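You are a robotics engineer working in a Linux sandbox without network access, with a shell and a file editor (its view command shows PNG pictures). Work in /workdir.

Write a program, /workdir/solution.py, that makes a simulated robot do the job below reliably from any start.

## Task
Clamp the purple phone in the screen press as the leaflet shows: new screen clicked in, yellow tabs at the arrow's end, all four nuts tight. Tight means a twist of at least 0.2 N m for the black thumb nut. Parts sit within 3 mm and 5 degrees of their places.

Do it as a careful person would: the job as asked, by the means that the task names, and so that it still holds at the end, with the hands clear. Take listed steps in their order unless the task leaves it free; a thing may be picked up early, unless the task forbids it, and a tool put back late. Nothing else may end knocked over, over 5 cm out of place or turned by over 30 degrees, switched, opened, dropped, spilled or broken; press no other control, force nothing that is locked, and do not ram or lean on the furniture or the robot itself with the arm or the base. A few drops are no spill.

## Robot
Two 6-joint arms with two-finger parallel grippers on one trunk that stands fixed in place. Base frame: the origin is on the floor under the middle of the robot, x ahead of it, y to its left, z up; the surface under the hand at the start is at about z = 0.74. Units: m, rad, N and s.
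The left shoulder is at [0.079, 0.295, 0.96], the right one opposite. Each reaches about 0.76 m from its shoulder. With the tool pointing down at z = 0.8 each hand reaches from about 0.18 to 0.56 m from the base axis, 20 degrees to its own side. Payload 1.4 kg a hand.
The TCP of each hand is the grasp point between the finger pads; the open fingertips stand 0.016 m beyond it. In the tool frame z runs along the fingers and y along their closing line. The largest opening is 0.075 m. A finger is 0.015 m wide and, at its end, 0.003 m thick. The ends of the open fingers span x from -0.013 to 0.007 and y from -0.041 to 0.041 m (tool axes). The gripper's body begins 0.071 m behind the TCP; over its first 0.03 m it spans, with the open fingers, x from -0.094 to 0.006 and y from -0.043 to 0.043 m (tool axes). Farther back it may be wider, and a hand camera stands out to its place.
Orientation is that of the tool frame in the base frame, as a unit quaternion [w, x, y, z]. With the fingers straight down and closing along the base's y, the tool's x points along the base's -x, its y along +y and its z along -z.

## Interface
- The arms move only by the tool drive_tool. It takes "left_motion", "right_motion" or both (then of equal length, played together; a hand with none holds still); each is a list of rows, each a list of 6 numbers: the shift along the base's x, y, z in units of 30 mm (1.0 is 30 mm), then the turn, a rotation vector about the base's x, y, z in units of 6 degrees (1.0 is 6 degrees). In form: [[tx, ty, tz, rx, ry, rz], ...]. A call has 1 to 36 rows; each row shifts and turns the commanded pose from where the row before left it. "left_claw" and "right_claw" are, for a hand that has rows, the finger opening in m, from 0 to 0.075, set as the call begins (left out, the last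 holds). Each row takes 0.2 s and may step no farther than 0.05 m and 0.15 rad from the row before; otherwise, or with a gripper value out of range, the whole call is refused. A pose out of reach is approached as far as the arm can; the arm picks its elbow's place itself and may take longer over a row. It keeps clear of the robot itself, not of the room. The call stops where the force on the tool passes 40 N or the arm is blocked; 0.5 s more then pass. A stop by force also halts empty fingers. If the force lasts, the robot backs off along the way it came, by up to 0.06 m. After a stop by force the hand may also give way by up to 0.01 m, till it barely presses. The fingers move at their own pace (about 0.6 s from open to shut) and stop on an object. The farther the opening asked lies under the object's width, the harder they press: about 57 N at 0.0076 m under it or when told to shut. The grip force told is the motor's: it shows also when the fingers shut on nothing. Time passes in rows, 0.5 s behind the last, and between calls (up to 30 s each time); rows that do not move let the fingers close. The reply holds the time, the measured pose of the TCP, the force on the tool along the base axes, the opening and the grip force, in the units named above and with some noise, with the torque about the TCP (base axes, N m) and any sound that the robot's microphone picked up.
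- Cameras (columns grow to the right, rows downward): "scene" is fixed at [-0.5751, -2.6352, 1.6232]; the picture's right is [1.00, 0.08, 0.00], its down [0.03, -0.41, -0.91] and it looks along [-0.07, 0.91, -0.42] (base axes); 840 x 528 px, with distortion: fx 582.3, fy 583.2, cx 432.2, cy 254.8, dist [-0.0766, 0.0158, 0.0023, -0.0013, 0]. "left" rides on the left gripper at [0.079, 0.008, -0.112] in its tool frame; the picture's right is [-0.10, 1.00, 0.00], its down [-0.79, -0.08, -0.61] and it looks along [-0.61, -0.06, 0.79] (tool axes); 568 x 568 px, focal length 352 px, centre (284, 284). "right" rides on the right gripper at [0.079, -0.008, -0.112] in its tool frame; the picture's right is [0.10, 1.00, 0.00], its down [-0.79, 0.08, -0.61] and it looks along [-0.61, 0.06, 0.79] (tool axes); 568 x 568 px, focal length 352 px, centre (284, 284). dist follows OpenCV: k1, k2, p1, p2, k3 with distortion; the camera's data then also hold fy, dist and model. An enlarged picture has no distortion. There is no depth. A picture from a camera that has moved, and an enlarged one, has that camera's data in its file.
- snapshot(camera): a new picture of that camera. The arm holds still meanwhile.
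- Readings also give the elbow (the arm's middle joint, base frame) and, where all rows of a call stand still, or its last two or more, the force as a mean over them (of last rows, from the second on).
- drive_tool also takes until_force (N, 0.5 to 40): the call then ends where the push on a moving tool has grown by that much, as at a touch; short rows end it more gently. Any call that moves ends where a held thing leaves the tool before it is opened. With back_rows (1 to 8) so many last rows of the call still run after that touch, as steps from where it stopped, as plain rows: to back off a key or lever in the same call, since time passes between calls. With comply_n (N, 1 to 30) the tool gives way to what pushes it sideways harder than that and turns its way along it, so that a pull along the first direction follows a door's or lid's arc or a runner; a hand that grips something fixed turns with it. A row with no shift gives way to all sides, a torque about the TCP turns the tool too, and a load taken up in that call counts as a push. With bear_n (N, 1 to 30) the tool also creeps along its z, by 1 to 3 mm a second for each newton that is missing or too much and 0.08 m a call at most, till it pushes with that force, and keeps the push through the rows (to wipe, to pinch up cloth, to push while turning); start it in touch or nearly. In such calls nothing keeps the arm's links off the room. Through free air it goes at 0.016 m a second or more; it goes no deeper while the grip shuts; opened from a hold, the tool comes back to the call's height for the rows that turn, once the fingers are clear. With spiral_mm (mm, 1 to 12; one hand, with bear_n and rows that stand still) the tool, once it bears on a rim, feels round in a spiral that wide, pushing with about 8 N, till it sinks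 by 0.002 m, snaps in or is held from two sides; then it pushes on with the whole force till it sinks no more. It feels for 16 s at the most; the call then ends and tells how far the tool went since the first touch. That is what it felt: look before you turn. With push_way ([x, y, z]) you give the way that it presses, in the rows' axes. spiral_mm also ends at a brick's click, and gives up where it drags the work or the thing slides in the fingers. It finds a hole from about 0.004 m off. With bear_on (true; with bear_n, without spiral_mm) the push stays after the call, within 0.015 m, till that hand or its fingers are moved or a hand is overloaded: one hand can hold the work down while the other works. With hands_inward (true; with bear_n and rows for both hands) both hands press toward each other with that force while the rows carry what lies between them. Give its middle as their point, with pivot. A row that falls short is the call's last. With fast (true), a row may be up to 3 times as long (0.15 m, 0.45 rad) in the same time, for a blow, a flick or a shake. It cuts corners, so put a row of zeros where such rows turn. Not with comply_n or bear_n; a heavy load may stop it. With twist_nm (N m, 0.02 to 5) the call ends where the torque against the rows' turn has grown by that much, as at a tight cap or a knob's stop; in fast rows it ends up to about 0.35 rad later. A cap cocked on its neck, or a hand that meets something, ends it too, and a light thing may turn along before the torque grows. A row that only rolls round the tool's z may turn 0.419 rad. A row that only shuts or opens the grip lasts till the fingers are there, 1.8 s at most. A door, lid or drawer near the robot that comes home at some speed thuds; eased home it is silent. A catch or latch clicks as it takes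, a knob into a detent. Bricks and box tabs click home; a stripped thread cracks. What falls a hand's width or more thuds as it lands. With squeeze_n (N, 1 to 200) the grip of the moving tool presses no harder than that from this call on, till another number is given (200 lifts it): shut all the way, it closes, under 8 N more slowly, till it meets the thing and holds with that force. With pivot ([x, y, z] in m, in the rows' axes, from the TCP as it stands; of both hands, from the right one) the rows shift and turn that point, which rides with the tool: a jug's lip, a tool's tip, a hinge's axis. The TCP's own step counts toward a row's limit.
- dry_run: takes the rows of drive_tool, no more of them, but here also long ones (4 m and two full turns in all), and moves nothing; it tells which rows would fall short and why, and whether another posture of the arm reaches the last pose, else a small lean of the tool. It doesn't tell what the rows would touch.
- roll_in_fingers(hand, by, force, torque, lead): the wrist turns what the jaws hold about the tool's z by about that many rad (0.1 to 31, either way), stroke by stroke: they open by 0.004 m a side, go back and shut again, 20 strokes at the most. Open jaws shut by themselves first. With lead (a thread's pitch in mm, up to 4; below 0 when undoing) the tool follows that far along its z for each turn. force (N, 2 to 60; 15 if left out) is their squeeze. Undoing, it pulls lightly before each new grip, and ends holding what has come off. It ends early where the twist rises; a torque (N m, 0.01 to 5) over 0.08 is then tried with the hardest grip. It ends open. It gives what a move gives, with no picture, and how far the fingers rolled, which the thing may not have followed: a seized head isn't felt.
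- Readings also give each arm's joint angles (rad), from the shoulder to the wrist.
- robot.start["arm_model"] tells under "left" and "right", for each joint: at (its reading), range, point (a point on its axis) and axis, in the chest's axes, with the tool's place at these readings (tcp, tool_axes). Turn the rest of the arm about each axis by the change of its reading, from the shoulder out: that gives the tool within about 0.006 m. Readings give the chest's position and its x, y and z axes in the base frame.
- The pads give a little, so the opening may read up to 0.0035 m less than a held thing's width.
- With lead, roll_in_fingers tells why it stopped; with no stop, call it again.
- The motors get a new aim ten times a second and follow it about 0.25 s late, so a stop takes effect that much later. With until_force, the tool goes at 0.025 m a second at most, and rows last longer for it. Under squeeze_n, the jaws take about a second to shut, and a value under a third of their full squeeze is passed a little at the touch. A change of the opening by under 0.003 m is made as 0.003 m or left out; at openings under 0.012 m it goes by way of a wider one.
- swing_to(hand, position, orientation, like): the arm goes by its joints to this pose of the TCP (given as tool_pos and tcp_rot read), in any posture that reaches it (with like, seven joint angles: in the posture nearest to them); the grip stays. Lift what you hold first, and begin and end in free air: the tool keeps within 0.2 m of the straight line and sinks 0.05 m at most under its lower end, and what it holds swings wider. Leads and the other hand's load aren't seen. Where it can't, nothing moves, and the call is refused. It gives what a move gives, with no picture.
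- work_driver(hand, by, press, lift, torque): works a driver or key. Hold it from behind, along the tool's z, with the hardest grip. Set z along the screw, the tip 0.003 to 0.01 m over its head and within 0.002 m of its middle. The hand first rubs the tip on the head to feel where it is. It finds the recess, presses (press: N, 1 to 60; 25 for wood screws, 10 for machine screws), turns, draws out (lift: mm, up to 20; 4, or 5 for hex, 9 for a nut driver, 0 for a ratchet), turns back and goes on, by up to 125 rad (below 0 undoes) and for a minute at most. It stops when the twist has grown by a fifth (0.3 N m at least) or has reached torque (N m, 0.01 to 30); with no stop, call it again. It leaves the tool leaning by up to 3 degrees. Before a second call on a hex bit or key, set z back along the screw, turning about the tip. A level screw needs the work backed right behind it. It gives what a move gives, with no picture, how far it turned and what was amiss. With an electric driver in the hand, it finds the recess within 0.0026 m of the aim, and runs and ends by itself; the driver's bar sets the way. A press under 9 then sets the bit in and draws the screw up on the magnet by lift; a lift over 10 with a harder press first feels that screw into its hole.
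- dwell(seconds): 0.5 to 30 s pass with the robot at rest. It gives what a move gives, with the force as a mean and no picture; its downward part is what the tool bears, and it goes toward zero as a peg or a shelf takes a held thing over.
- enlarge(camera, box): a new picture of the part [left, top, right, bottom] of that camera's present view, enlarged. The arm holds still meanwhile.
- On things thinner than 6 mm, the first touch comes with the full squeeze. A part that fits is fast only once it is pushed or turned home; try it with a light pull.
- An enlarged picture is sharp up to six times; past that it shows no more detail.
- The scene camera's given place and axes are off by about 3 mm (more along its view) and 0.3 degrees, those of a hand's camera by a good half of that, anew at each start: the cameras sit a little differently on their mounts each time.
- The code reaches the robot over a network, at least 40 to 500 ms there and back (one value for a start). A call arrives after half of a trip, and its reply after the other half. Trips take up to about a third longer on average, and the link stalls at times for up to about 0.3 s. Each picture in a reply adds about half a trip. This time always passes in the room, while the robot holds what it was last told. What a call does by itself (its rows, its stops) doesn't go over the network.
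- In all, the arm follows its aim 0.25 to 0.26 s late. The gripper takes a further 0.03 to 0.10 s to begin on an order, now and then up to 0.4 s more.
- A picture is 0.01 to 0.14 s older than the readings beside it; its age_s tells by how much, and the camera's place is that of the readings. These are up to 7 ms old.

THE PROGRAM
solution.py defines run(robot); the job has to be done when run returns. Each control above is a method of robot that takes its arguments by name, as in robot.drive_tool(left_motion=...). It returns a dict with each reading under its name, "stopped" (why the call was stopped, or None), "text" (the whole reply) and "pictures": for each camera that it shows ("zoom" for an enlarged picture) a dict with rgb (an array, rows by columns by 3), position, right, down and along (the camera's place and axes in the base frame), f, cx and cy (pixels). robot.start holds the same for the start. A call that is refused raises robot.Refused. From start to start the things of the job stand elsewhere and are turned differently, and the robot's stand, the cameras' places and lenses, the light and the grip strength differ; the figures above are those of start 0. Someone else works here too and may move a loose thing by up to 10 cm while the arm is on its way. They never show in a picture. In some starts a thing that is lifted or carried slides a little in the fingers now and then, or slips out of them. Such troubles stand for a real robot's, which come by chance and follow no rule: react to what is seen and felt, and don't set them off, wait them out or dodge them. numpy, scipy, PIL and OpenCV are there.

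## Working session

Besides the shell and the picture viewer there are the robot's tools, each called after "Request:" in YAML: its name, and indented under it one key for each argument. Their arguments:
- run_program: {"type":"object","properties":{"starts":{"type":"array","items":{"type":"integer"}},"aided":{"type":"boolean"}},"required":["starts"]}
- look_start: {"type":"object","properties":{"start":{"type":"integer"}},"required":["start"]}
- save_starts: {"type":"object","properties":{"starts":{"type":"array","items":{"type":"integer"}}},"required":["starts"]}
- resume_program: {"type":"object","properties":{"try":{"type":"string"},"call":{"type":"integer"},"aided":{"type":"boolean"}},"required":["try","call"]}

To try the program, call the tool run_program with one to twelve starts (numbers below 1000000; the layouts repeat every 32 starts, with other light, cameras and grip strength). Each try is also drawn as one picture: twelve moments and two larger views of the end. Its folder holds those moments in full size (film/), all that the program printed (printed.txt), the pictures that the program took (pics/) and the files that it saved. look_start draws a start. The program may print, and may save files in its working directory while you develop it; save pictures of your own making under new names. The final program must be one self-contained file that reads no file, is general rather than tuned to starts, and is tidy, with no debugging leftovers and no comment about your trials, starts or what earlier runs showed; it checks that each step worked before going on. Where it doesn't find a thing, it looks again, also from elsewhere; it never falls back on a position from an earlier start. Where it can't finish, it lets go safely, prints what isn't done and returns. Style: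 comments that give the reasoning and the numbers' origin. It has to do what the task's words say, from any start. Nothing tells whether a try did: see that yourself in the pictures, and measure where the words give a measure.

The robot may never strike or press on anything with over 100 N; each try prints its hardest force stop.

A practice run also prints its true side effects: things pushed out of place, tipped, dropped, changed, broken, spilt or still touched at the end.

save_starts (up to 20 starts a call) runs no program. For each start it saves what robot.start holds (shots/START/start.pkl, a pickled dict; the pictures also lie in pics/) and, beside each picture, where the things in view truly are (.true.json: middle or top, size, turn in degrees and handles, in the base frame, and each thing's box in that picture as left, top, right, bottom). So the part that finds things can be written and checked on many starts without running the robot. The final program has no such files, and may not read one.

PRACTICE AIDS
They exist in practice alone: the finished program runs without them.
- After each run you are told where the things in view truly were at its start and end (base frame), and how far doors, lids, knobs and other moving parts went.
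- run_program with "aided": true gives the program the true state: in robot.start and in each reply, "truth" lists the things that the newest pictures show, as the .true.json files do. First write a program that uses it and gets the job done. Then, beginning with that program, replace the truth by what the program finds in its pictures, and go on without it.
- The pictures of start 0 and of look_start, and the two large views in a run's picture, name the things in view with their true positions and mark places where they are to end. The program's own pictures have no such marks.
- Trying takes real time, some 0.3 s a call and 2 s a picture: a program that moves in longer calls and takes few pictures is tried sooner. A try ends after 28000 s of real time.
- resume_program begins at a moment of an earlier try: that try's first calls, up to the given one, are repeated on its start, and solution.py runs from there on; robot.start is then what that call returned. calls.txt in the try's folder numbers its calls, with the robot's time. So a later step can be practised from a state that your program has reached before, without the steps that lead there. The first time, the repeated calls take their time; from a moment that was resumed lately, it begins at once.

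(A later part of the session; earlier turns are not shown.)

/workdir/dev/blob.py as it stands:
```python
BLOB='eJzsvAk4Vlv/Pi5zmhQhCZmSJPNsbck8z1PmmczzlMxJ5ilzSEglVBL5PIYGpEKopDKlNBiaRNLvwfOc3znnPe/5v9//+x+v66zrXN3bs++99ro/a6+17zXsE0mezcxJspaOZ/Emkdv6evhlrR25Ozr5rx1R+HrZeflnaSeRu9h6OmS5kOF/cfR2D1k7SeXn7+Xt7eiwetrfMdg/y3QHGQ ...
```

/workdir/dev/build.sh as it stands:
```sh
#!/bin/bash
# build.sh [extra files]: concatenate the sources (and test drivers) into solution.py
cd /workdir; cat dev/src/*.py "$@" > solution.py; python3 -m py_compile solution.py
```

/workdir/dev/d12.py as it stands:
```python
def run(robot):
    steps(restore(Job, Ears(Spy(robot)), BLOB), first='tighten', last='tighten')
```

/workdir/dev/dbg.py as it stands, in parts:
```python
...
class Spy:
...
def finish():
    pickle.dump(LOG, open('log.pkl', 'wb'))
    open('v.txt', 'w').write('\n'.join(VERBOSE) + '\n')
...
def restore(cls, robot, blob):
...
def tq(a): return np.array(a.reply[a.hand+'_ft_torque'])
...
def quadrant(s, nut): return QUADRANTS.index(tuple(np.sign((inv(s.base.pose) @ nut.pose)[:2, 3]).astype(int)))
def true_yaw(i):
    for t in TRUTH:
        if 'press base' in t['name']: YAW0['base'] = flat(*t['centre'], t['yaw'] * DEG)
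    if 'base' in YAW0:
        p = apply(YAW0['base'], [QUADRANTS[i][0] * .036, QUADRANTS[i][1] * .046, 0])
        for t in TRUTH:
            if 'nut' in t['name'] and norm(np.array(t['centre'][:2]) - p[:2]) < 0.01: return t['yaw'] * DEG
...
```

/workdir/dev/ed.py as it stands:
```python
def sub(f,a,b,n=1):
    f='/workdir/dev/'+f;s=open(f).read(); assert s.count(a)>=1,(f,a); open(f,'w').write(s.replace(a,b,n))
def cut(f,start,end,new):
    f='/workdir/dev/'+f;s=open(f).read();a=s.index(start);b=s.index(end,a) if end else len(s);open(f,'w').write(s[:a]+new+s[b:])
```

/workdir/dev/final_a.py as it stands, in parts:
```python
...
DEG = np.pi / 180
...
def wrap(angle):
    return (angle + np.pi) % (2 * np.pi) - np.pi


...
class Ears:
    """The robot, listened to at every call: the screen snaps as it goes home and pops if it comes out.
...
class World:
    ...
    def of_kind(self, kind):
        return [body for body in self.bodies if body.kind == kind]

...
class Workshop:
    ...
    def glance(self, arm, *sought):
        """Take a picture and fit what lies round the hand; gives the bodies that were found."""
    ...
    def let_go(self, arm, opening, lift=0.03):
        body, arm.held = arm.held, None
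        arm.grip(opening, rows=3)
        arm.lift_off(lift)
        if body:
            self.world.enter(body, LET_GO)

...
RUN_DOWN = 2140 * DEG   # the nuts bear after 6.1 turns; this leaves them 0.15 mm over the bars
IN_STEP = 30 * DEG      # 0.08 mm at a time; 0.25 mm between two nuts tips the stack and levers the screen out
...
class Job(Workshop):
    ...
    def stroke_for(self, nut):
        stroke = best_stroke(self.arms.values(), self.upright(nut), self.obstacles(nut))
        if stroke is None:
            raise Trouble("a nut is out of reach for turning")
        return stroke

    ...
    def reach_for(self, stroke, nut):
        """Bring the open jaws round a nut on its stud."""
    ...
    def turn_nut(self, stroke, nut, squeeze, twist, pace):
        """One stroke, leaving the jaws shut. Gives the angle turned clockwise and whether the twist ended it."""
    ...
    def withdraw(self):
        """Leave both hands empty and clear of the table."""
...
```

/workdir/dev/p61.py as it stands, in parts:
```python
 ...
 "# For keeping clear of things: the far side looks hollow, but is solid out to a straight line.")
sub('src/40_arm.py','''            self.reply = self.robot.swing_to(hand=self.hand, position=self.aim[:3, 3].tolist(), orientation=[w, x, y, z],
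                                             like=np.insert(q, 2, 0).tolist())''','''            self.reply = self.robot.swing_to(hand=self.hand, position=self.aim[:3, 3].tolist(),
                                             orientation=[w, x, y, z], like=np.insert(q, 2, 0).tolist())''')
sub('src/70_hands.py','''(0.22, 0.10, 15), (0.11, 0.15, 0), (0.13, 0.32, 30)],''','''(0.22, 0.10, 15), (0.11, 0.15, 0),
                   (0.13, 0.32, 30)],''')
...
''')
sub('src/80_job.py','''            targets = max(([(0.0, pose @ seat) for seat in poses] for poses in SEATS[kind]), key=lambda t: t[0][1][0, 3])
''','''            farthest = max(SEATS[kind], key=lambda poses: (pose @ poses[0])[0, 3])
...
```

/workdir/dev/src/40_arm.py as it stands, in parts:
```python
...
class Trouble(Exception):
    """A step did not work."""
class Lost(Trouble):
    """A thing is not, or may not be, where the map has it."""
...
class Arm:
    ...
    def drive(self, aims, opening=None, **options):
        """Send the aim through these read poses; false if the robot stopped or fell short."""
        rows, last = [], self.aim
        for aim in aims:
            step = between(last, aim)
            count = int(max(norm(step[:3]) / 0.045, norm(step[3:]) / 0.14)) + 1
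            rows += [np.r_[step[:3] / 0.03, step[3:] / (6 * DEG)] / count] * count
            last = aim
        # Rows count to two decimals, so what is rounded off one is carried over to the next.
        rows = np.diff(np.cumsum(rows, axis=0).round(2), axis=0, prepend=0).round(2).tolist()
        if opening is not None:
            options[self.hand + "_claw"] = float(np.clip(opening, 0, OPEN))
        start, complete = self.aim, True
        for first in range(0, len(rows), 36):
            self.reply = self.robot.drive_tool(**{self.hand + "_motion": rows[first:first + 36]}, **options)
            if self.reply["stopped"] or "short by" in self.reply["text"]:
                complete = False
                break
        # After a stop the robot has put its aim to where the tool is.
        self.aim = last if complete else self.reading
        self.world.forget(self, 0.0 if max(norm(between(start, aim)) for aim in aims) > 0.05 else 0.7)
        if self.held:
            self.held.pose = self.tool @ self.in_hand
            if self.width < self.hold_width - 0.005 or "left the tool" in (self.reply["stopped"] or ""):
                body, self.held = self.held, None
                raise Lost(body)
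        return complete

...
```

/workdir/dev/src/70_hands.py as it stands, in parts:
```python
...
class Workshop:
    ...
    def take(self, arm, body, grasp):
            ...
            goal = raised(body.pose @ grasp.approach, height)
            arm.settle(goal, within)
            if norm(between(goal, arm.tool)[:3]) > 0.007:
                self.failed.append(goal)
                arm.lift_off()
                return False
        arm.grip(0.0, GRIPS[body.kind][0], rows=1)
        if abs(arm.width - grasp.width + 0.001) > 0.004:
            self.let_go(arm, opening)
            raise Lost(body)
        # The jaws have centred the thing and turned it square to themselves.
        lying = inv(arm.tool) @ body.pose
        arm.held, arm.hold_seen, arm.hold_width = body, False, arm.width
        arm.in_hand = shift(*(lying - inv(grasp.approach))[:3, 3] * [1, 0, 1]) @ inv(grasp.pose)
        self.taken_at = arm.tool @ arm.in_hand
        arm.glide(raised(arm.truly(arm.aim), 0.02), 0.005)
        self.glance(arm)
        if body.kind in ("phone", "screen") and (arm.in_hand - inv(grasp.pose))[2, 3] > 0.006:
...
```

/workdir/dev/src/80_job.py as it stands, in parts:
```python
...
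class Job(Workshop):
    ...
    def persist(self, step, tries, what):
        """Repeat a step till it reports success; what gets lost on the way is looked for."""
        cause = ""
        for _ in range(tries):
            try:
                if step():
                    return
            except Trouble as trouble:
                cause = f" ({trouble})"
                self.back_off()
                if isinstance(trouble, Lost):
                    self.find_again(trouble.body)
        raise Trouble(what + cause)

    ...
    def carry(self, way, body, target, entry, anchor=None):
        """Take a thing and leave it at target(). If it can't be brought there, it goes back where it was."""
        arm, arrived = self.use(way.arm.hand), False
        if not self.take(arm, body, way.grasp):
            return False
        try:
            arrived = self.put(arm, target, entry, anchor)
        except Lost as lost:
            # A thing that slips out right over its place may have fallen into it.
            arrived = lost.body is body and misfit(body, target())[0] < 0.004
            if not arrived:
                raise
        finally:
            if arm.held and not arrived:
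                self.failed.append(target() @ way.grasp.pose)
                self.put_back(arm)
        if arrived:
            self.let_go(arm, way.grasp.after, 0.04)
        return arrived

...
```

View /workdir/dev/v.png

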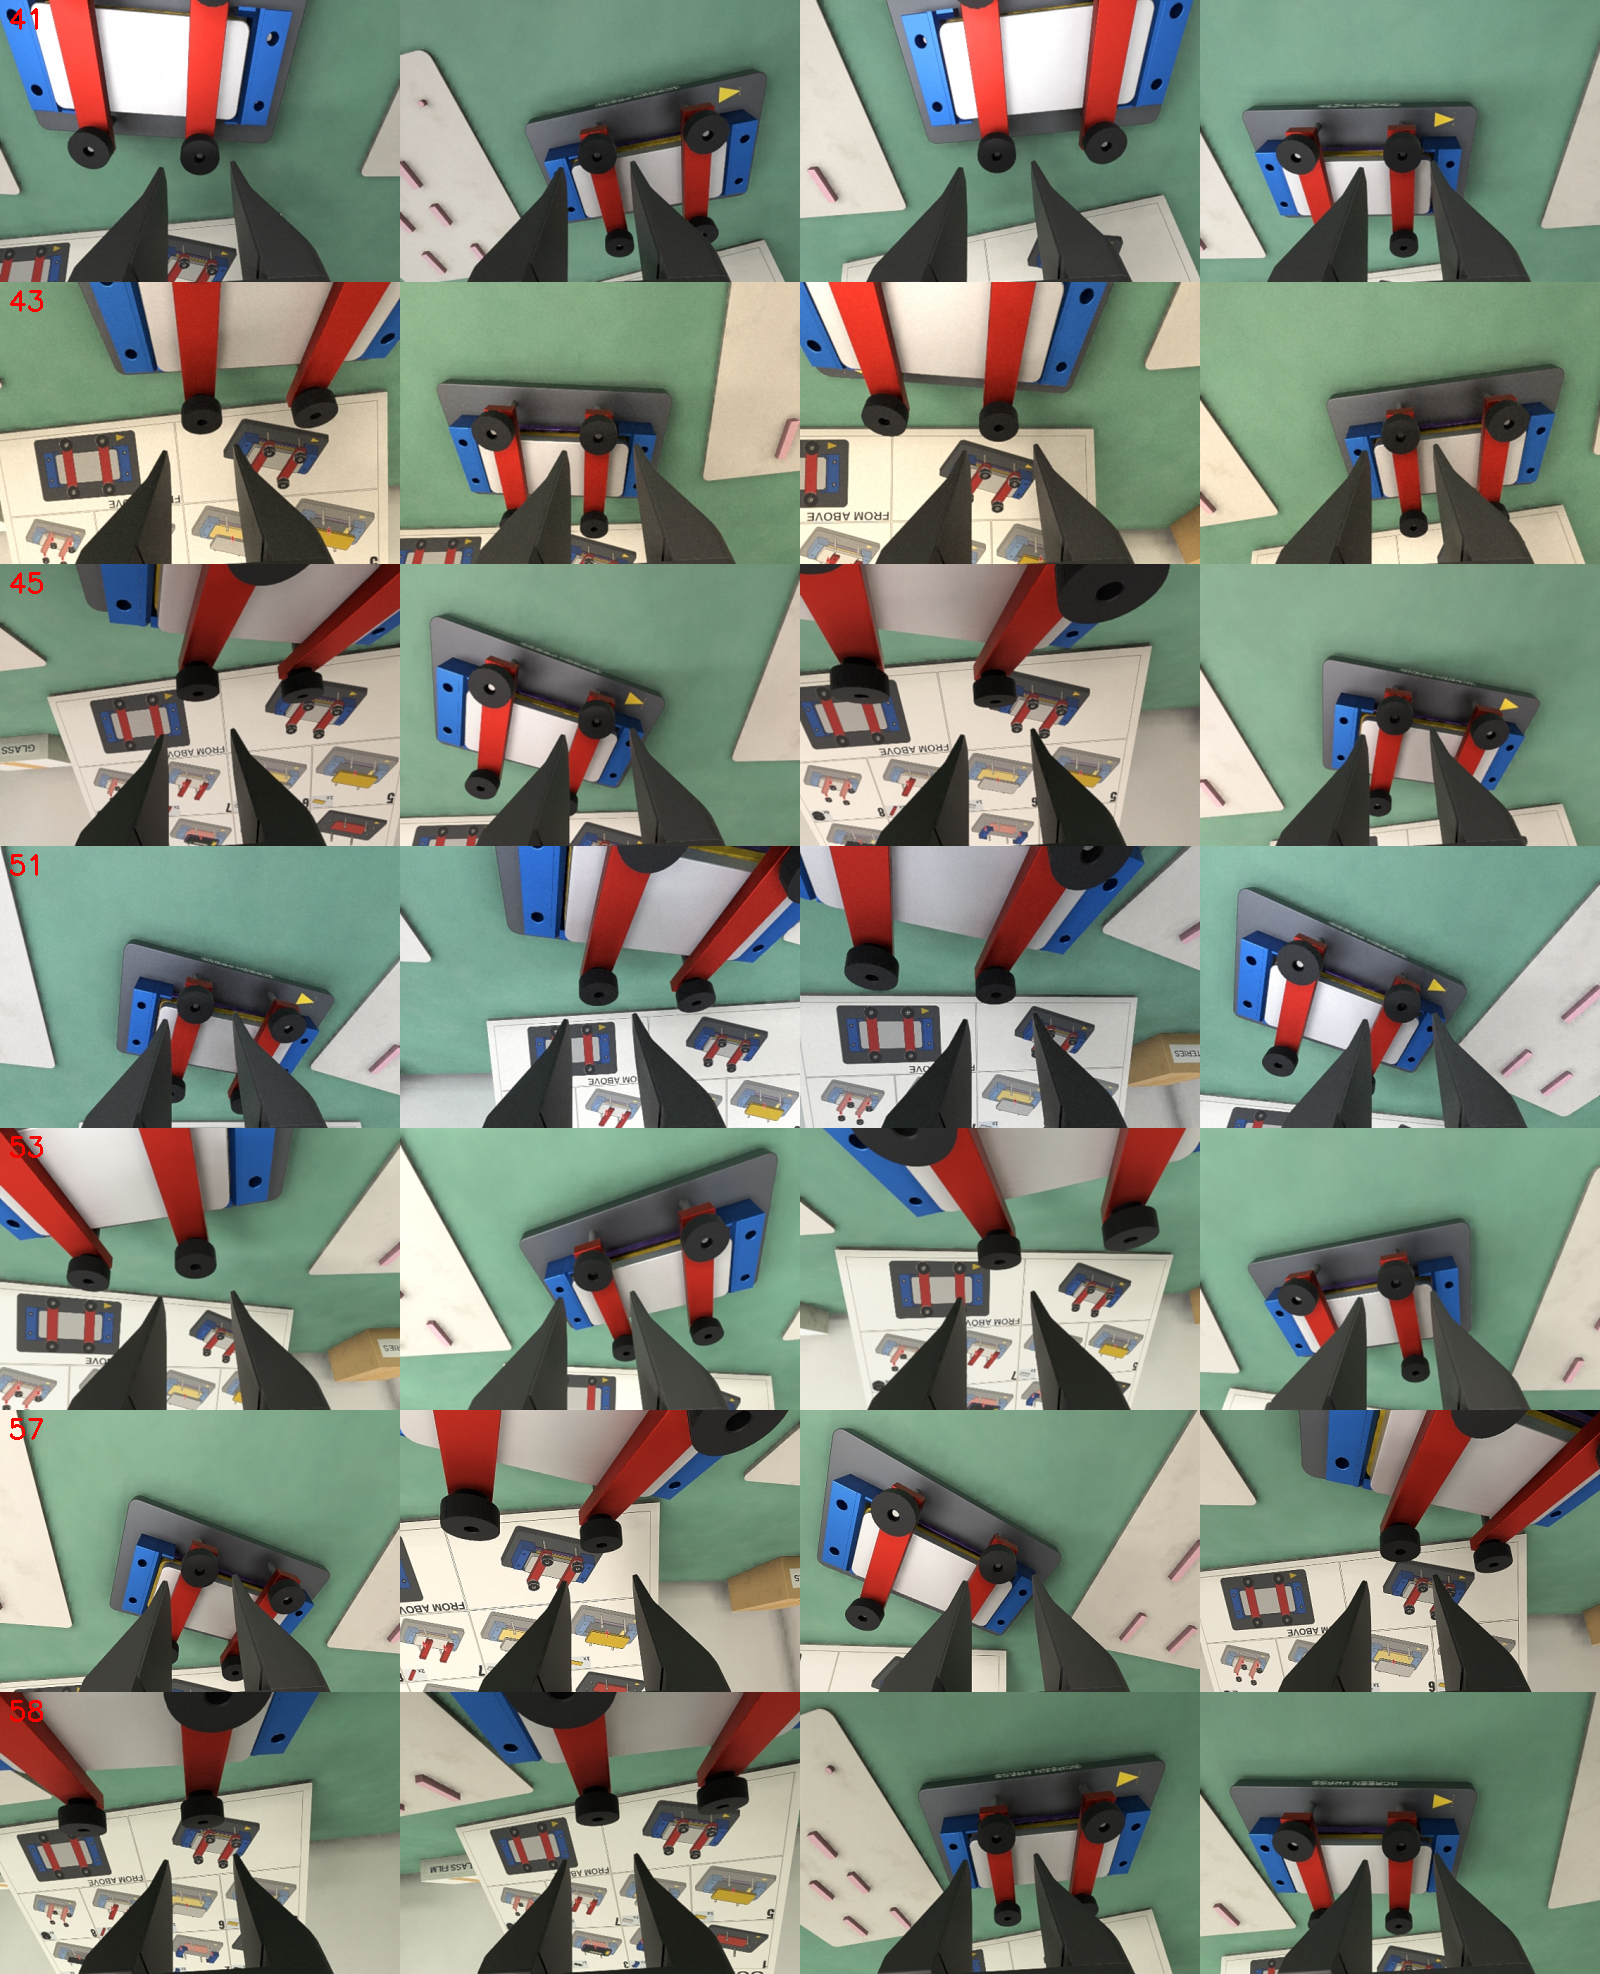

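```bash
cd /workdir/dev; cat from.sh resume.sh d11.py; cat dbg.py | head -120; ls ../runs/070_start37 ../runs/070_start33
```

```text
#!/bin/bash
# from.sh try statename first last: build a resume driver
cd /workdir; echo "def run(robot):
    steps(restore(Job, Ears(Spy(robot)), BLOB), first='$3', last='$4')" > dev/d12.py
dev/resume.sh runs/$1/$2.state dev/d12.py
#!/bin/bash
# resume.sh statefile driver
cd /workdir
python3 - "$1" <<'PY'
import sys,zlib,base64,pickle
raw=open(sys.argv[1],'rb').read()
open('/workdir/dev/blob.py','w').write('BLOB=%r\n'%base64.b64encode(zlib.compress(raw)).decode())
print('call',pickle.loads(raw)['call'])
PY
dev/build.sh dev/dbg.py dev/blob.py $2
def run(robot):
    steps(Job(Ears(Spy(robot))))


# ---- development hooks
import pickle, time, traceback
np.set_printoptions(precision=1, suppress=True, linewidth=200)
LOG = []
VERBOSE = []
def say(*a):
    VERBOSE.append(' '.join(str(x) for x in a))
def six(d): return np.r_[d[:3] / MM, d[3:] / DEG]
_look = Arm.look
def look(self, at=None, radius=None):
    v = _look(self, at, radius)
    import sys
    f = sys._getframe(1)
    LOG.append(dict(tag=f.f_code.co_name + '<' + f.f_back.f_code.co_name, hand=self.hand, t=self.reply['time_s'], call=NCALL[0],
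                    reply={k: x for k, x in self.reply.items() if k not in ('pictures', 'arm_model', 'truth')},
                    png=cv2.imencode('.jpg', np.rint(v.rgb / np.float32(self.gain)).astype(np.uint8), [1, 97, cv2.IMWRITE_JPEG_SAMPLING_FACTOR, 0x111111])[1], gain=self.gain.copy(), f=v.f, c=v.centre + .5, tool=v.tool.copy(), mount=self.mount.copy(),
                    width=self.width, held=self.held and self.world.bodies.index(self.held), bodies=[(b.kind, b.pose.copy()) for b in self.world.bodies]))
    say(f'  [pic {len(LOG) - 1} call {NCALL[0]} t {self.reply["time_s"]:.0f} {LOG[-1]["tag"]}]')
    return v
Arm.look = look
NCALL = [0]; TRUTH = []; YAW0 = {}
class Spy:
    def __init__(s, r): s.r = r; s.start = r.start; s.Refused = r.Refused
    def __getattr__(s, n):
        def f(**k):
            NCALL[0] += 1
            out = getattr(s.r, n)(**k)
            if out.get('stopped') or 'short by' in out['text'] or out.get('sound') or 'heard' in out['text']:
                say('  call', NCALL[0], n, 'stopped', (out.get('stopped') or '')[:90], [l for l in out['text'].split('\n') if 'short' in l or 'sound' in l or 'heard' in l])
            if out.get('truth') and 'pictures' in out: TRUTH[:] = out['truth']
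            return out
        return f
_drive = Arm.drive
def finish():
    pickle.dump(LOG, open('log.pkl', 'wb'))
    open('v.txt', 'w').write('\n'.join(VERBOSE) + '\n')
_glance = Workshop.glance
def glance(self, arm, *a, **k):
    t = arm.tool; h = arm.in_hand
    found = _glance(self, arm, *a, **k)
    LOG[-1].update(tool=arm.tool, bodies=[(b.kind, b.pose.copy()) for b in self.world.bodies])
    say('   tool', six(between(t, arm.tool)), ' '.join(f'{b.kind}:{b.support:.2f}' for b in found),
        *(('held', f'{arm.held.support:.2f}', six(between(h, arm.in_hand))) if arm.held else ()))
    return found
Workshop.glance = glance
def trace(cls, name, after=None):
    orig = getattr(cls, name)
    def f(self, *a, **k):
        r = orig(self, *a, **k)
        if after: after(self, r, *a, **k)
        return r
    setattr(cls, name, f)
def force(a): return np.array(a.reply[a.hand + '_force'])
trace(Arm, 'settle', lambda s, r, pose, *a, **k: say('  settle', s.hand, six(between(pose, s.tool)), 'F', force(s)))
trace(Arm, 'grip', lambda s, r, o, *a, **k: say('  grip', s.hand, o, '->', s.width, s.reply[s.hand + '_finger_force'], 'F', force(s)))
trace(Workshop, 'sight_nut', lambda s, r, arm, n: say('  nut', r, n.pose[:3, 3] / MM, round(tilt_of(n.pose) / DEG), round(n.support, 2)))
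_misfit = misfit
def misfit(body, pose):
    r = _misfit(body, pose); say('   misfit', body.kind, np.array(r) / MM, six(between(pose, body.pose))); return r
def describe(g):
    R = g.pose[:3, :3]
    return f'yaw {np.arctan2(-R[0,1],R[1,1])/DEG:.0f} pitch {np.arctan2(-R[2,0],-R[2,2])/DEG:.0f} lean {np.arcsin(R[2,1])/DEG:.0f} tip {apply(g.pose,[0,0,.016])/MM}'
def save(w, name):
    rb = w.robot; w.robot = None
    for a in w.arms.values(): a.robot = None; a.reply = {k: v for k, v in a.reply.items() if k != 'pictures'}
    st = dict(arms={h: {k: v for k, v in a.__dict__.items() if k not in ('world', 'held')} for h, a in w.arms.items()},
              held={h: a.held and w.world.bodies.index(a.held) for h, a in w.arms.items()},
              bodies=[(b.kind, b.pose, w.world.slots[b]) for b in w.world.bodies], on=[bool(b.on) for b in w.world.bodies], slots={h: w.world.slots[a] for h, a in w.arms.items()},
              cov=w.world.covariance, bare=w.free.bare, parked=w.parked, edge=w.edge, clicked=rb.clicked, call=NCALL[0],
              pics={h: {k: (np.zeros((568, 1, 1), np.uint8) if k == 'rgb' else v) for k, v in p.items()} for h, p in rb.start['pictures'].items() if h in SIDE})
    pickle.dump(st, open(name + '.state', 'wb')); w.robot = rb
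    for a in w.arms.values(): a.robot = rb
    say('== saved', name, 'at call', NCALL[0])
def restore(cls, robot, blob):
    import base64, zlib
    st = pickle.loads(zlib.decompress(base64.b64decode(blob)))
    w = cls.__new__(cls); w.robot = robot; w.world = World(); w.free = FreeSpace(); w.free.bare = st['bare']
    w.failed = []; w.taken_at = None; robot.clicked = st.get('clicked', True); w.parked = st['parked']; w.edge = st['edge']; w.sightings = {}; w.arms = {}; w.world.covariance = st['cov']; NCALL[0] = st['call']
    robot.start = dict(robot.start); robot.start['pictures'] = st['pics']
    for k, p, s in st['bodies']:
        b = Body(k, p); w.world.bodies.append(b); w.world.slots[b] = s; w.sightings[b] = 1
    for b, on in zip(w.world.bodies, st.get('on', [])):
        if on:
            b.on = w.world.of_kind('base')[0]
            if b.kind == 'screen': b.pieces = INLAID_SCREEN
    for h, d in st['arms'].items():
        a = Arm.__new__(Arm); a.hold_width = 0.0; a.__dict__.update(d); a.robot = robot; a.world = w.world; w.world.slots[a] = st['slots'][h]
        a.held = None if st['held'][h] is None else w.world.bodies[st['held'][h]]; w.arms[h] = a
    return w

def way_text(w): return 'X' if not w.arm else f'{w.arm.hand} {w.cost:.1f} {describe(w.grasp)}{" skew" if w.grasp.approach is not w.grasp.pose else ""} to {w.target[:3,3]/MM}'
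trace(Planner, 'direct', lambda s, r, *a, **k: say('plan', s.kind, way_text(r)))
trace(Arm, 'bear_down', lambda s, r, aims, f, **k: say('bear', f, k, 'z', round(s.tool[2, 3] / MM, 1), 'F', force(s), 't', round(s.reply['time_s'])))
_move = World.move
def move(self, body, change):
    say('caught up', body.kind, six(between(body.pose, change @ body.pose))); _move(self, body, change)
World.move = move
trace(Workshop, 'take', lambda s, r, a, b, g: say('take', b.kind, r))
trace(Workshop, 'put', lambda s, r, *a, **k: say('put', r))
trace(Job, 'sits', lambda s, r, a, b, *k: say('sits', b.kind, r, round(b.support, 2)))

def tq(a): return np.array(a.reply[a.hand+'_ft_torque'])
_turn = Job.turn_nut
Job.height = lambda s, nut: (inv(s.base.pose) @ nut.pose)[2, 3] - 0.0585
def quadrant(s, nut): return QUADRANTS.index(tuple(np.sign((inv(s.base.pose) @ nut.pose)[:2, 3]).astype(int)))
def true_yaw(i):
    for t in TRUTH:
        if 'press base' in t['name']: YAW0['base'] = flat(*t['centre'], t['yaw'] * DEG)
    if 'base' in YAW0:
        p = apply(YAW0['base'], [QUADRANTS[i][0] * .036, QUADRANTS[i][1] * .046, 0])
        for t in TRUTH:
            if 'nut' in t['name'] and norm(np.array(t['centre'][:2]) - p[:2]) < 0.01: return t['yaw'] * DEG
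def turn_nut(s, k, nut, sq, tw, *a):
    i = quadrant(s, nut); err = ''
    if i not in YAW0 and true_yaw(i) is not None: YAW0[i] = true_yaw(i) + s.turns[nut]
    r = _turn(s, k, nut, sq, tw, *a)
    if i in YAW0 and true_yaw(i) is not None: err = round(wrap(YAW0[i] - true_yaw(i) - s.turns[nut]) / DEG)
    say('turn', i, f'h {s.height(nut)/MM:.2f} sup {nut.support:.2f} tw {tw} got {r[0]/DEG:.0f} {r[1]} Tz {tq(k.arm)[2]} count {s.turns[nut]/DEG:.0f} err {err} F', force(k.arm))
../runs/070_start33:
bar.state
base.state
calls.txt
click.state
film
film.png
log.pkl
nut.state
pad.state
phone.state
pics
plate.state
printed.txt
screen.state
solution.py
stop.state
survey.state
tighten.state
v.txt

../runs/070_start37:
bar.state
base.state
calls.txt
click.state
film
film.png
log.pkl
nut.state
pad.state
phone.state
pics
plate.state
printed.txt
screen.state
solution.py
stop.state
survey.state
tighten.state
v.txt
```

```bash
cd /workdir/dev; cat > d30.py <<'E'
def run(robot):
    job = restore(Job, Ears(Spy(robot)), BLOB)
    nuts = job.world.of_kind('nut')
    job.turns = dict.fromkeys(nuts, RUN_DOWN)
    for twist in (0.22, 0.3):
        for nut in nuts:
            st = job.stroke_for(nut); i = quadrant(job, nut)
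            mid = (st.first + st.last) / 2
            st = st._replace(first=mid + IN_STEP / 2, last=mid - IN_STEP / 2)
            job.reach_for(st, nut)
            y0 = true_yaw(i)
            turned, stopped = job.turn_nut(st, nut, 57, twist, 0.03)
            tz = tq(st.arm)
            job.let_go(st.arm, st.grasp.before); job.glance(st.arm)
            y1 = true_yaw(i)
            print(twist, i, 'hand turned', round(turned / DEG), stopped, 'torque', tz.tolist(), 'nut truly turned', None if y0 is None or y1 is None else round(wrap(y0 - y1) / DEG, 1))
    job.withdraw(); print('clicked', job.robot.clicked); finish()
E
./resume.sh runs/070_start33/tighten.state dev/d30.py
```

```text
call 1255
```

Request:
resume_program:
  try: "070_start33"
  call: 1255
  aided: true

```text
start 33: the program ran to its end; ended at 3041 s after 94 calls; force stops 0; side effects: none; picture: runs/072_start33/film.png
truly, at the start (base frame, m): screen press base middle [0.581, 0.248, 0.775], turned 103.0 degrees; purple phone middle [0.401, 0.509, 0.756], turned -96.0 degrees; yellow cushion pad middle [0.58, 0.491, 0.756], turned -96.0 degrees; pressure plate middle [0.567, -0.085, 0.757], turned -105.0 degrees; blue end stop middle [0.422, 0.269, 0.753], turned -53.0 degrees; red clamp bar middle [0.494, -0.065, 0.757], turned -105.0 degrees; blue end stop middle [0.331, 0.245, 0.753], turned 101.0 degrees; red clamp bar middle [0.441, -0.05, 0.757], turned -105.0 degrees; new black screen middle [0.491, 0.5, 0.753], turned -96.0 degrees; black thumb nut middle [0.335, 0.179, 0.748], turned 150.0 degrees; black thumb nut middle [0.342, 0.024, 0.748], turned 95.0 degrees; black thumb nut middle [0.376, -0.061, 0.753], turned -105.0 degrees; black thumb nut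 middle [0.445, -0.153, 0.753], turned 143.0 degrees; knurled thumb screw middle [0.508, -0.635, 0.783], turned -90.0 degrees; screw stand middle [0.588, -0.49, 0.746], turned -90.0 degrees; clamp rest middle [0.48, -0.061, 0.746], turned -105.0 degrees
truly, at the end (base frame, m): screen press base middle [0.581, 0.248, 0.775], turned 103.0 degrees; pressure plate middle [0.581, 0.246, 0.783], turned -77.0 degrees; blue end stop middle [0.597, 0.181, 0.769], turned -77.0 degrees; red clamp bar middle [0.59, 0.213, 0.793], turned 13.0 degrees; blue end stop middle [0.566, 0.315, 0.769], turned 103.0 degrees; red clamp bar middle [0.573, 0.282, 0.793], turned 13.0 degrees; black thumb nut middle [0.634, 0.223, 0.806], turned -39.0 degrees; black thumb nut middle [0.618, 0.293, 0.806], turned 76.0 degrees; black thumb nut middle [0.544, 0.203, 0.806], turned -133.0 degrees; black thumb nut middle [0.529, 0.273, 0.806], turned 115.0 degrees; phone rest middle [0.491, 0.5, 0.746], turned -96.0 degrees; knurled thumb screw middle [0.508, -0.635, 0.783], turned -90.0 degrees; screw stand middle [0.588, -0.49, 0.746], turned -90.0 degrees; yellow rear shell middle [0.508, -0.69, 0.771], turned -90.0 degrees; rugged cellphone middle [0.508, -0.69, 0.766], turned -90.0 degrees
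0.22 3 hand turned 1 True torque [-0.12, -0.1, -0.03] nut truly turned 0.0
0.22 0 hand turned 1 True torque [-0.04, 0.06, -0.1] nut truly turned 0.0
0.22 2 hand turned 1 True torque [0.06, -0.04, -0.06] nut truly turned 0.0
0.22 1 hand turned 1 True torque [-0.01, -0.1, -0.12] nut truly turned -1.0
0.3 3 hand turned 1 True torque [0.05, 0.0, -0.03] nut truly turned 0.0
0.3 0 hand turned 1 True torque [-0.11, 0.12, -0.03] nut truly turned 0.0
0.3 2 hand turned 10 True torque [0.0, 0.01, -0.1] nut truly turned 1.0
0.3 1 hand turned 1 True torque [0.14, -0.04, -0.07] nut truly turned 0.0
clicked True
```

```bash
cd /workdir/dev; cat > p63.py <<'E'
from ed import *
sub('src/40_arm.py','''                raise Lost(body)
        return complete''','''                raise Lost(body, "slipped out of the fingers")
        return complete''')
sub('src/70_hands.py','''            self.let_go(arm, opening)
            raise Lost(body)''','''            self.let_go(arm, opening)
            raise Lost(body, "was not gripped")''')
sub('src/80_job.py','''        cause = ""
        for _ in range(tries):''','''        for _ in range(tries):''')
sub('src/80_job.py','''                cause = f" ({trouble})"
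''','''                print(f"Setback: {trouble}.")
''')
sub('src/80_job.py','''raise Trouble(what + cause)''','''raise Trouble(what)''')
sub('src/80_job.py','''            if not arrived:
                raise
''','''            if not arrived:
                raise
            print(f"Setback: {lost} over its place.")
''')
E
python3 p63.py; ./build.sh; python3 unused.py; cp ../solution.py final_b.py; grep -n "Setback" -B6 -A6 ../solution.py | sed -n 1,45p
```

```text
once: ['__getattr__']
attr never read set()
long []
2022-        """Repeat a step till it reports success; what gets lost on the way is looked for."""
2023-        for _ in range(tries):
2024-            try:
2025-                if step():
2026-                    return
2027-            except Trouble as trouble:
2028:                print(f"Setback: {trouble}.")
2029-                self.back_off()
2030-                if isinstance(trouble, Lost):
2031-                    self.find_again(trouble.body)
2032-        raise Trouble(what)
2033-
2034-    # -- carrying parts
--
2042-            arrived = self.put(arm, target, entry, anchor)
2043-        except Lost as lost:
2044-            # A thing that slips out right over its place may have fallen into it.
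2045-            arrived = lost.body is body and misfit(body, target())[0] < 0.004
2046-            if not arrived:
2047-                raise
2048:            print(f"Setback: {lost} over its place.")
2049-        finally:
2050-            if arm.held and not arrived:
2051-                self.failed.append(target() @ way.grasp.pose)
2052-                self.put_back(arm)
2053-        if arrived:
2054-            self.let_go(arm, way.grasp.after, 0.04)
```

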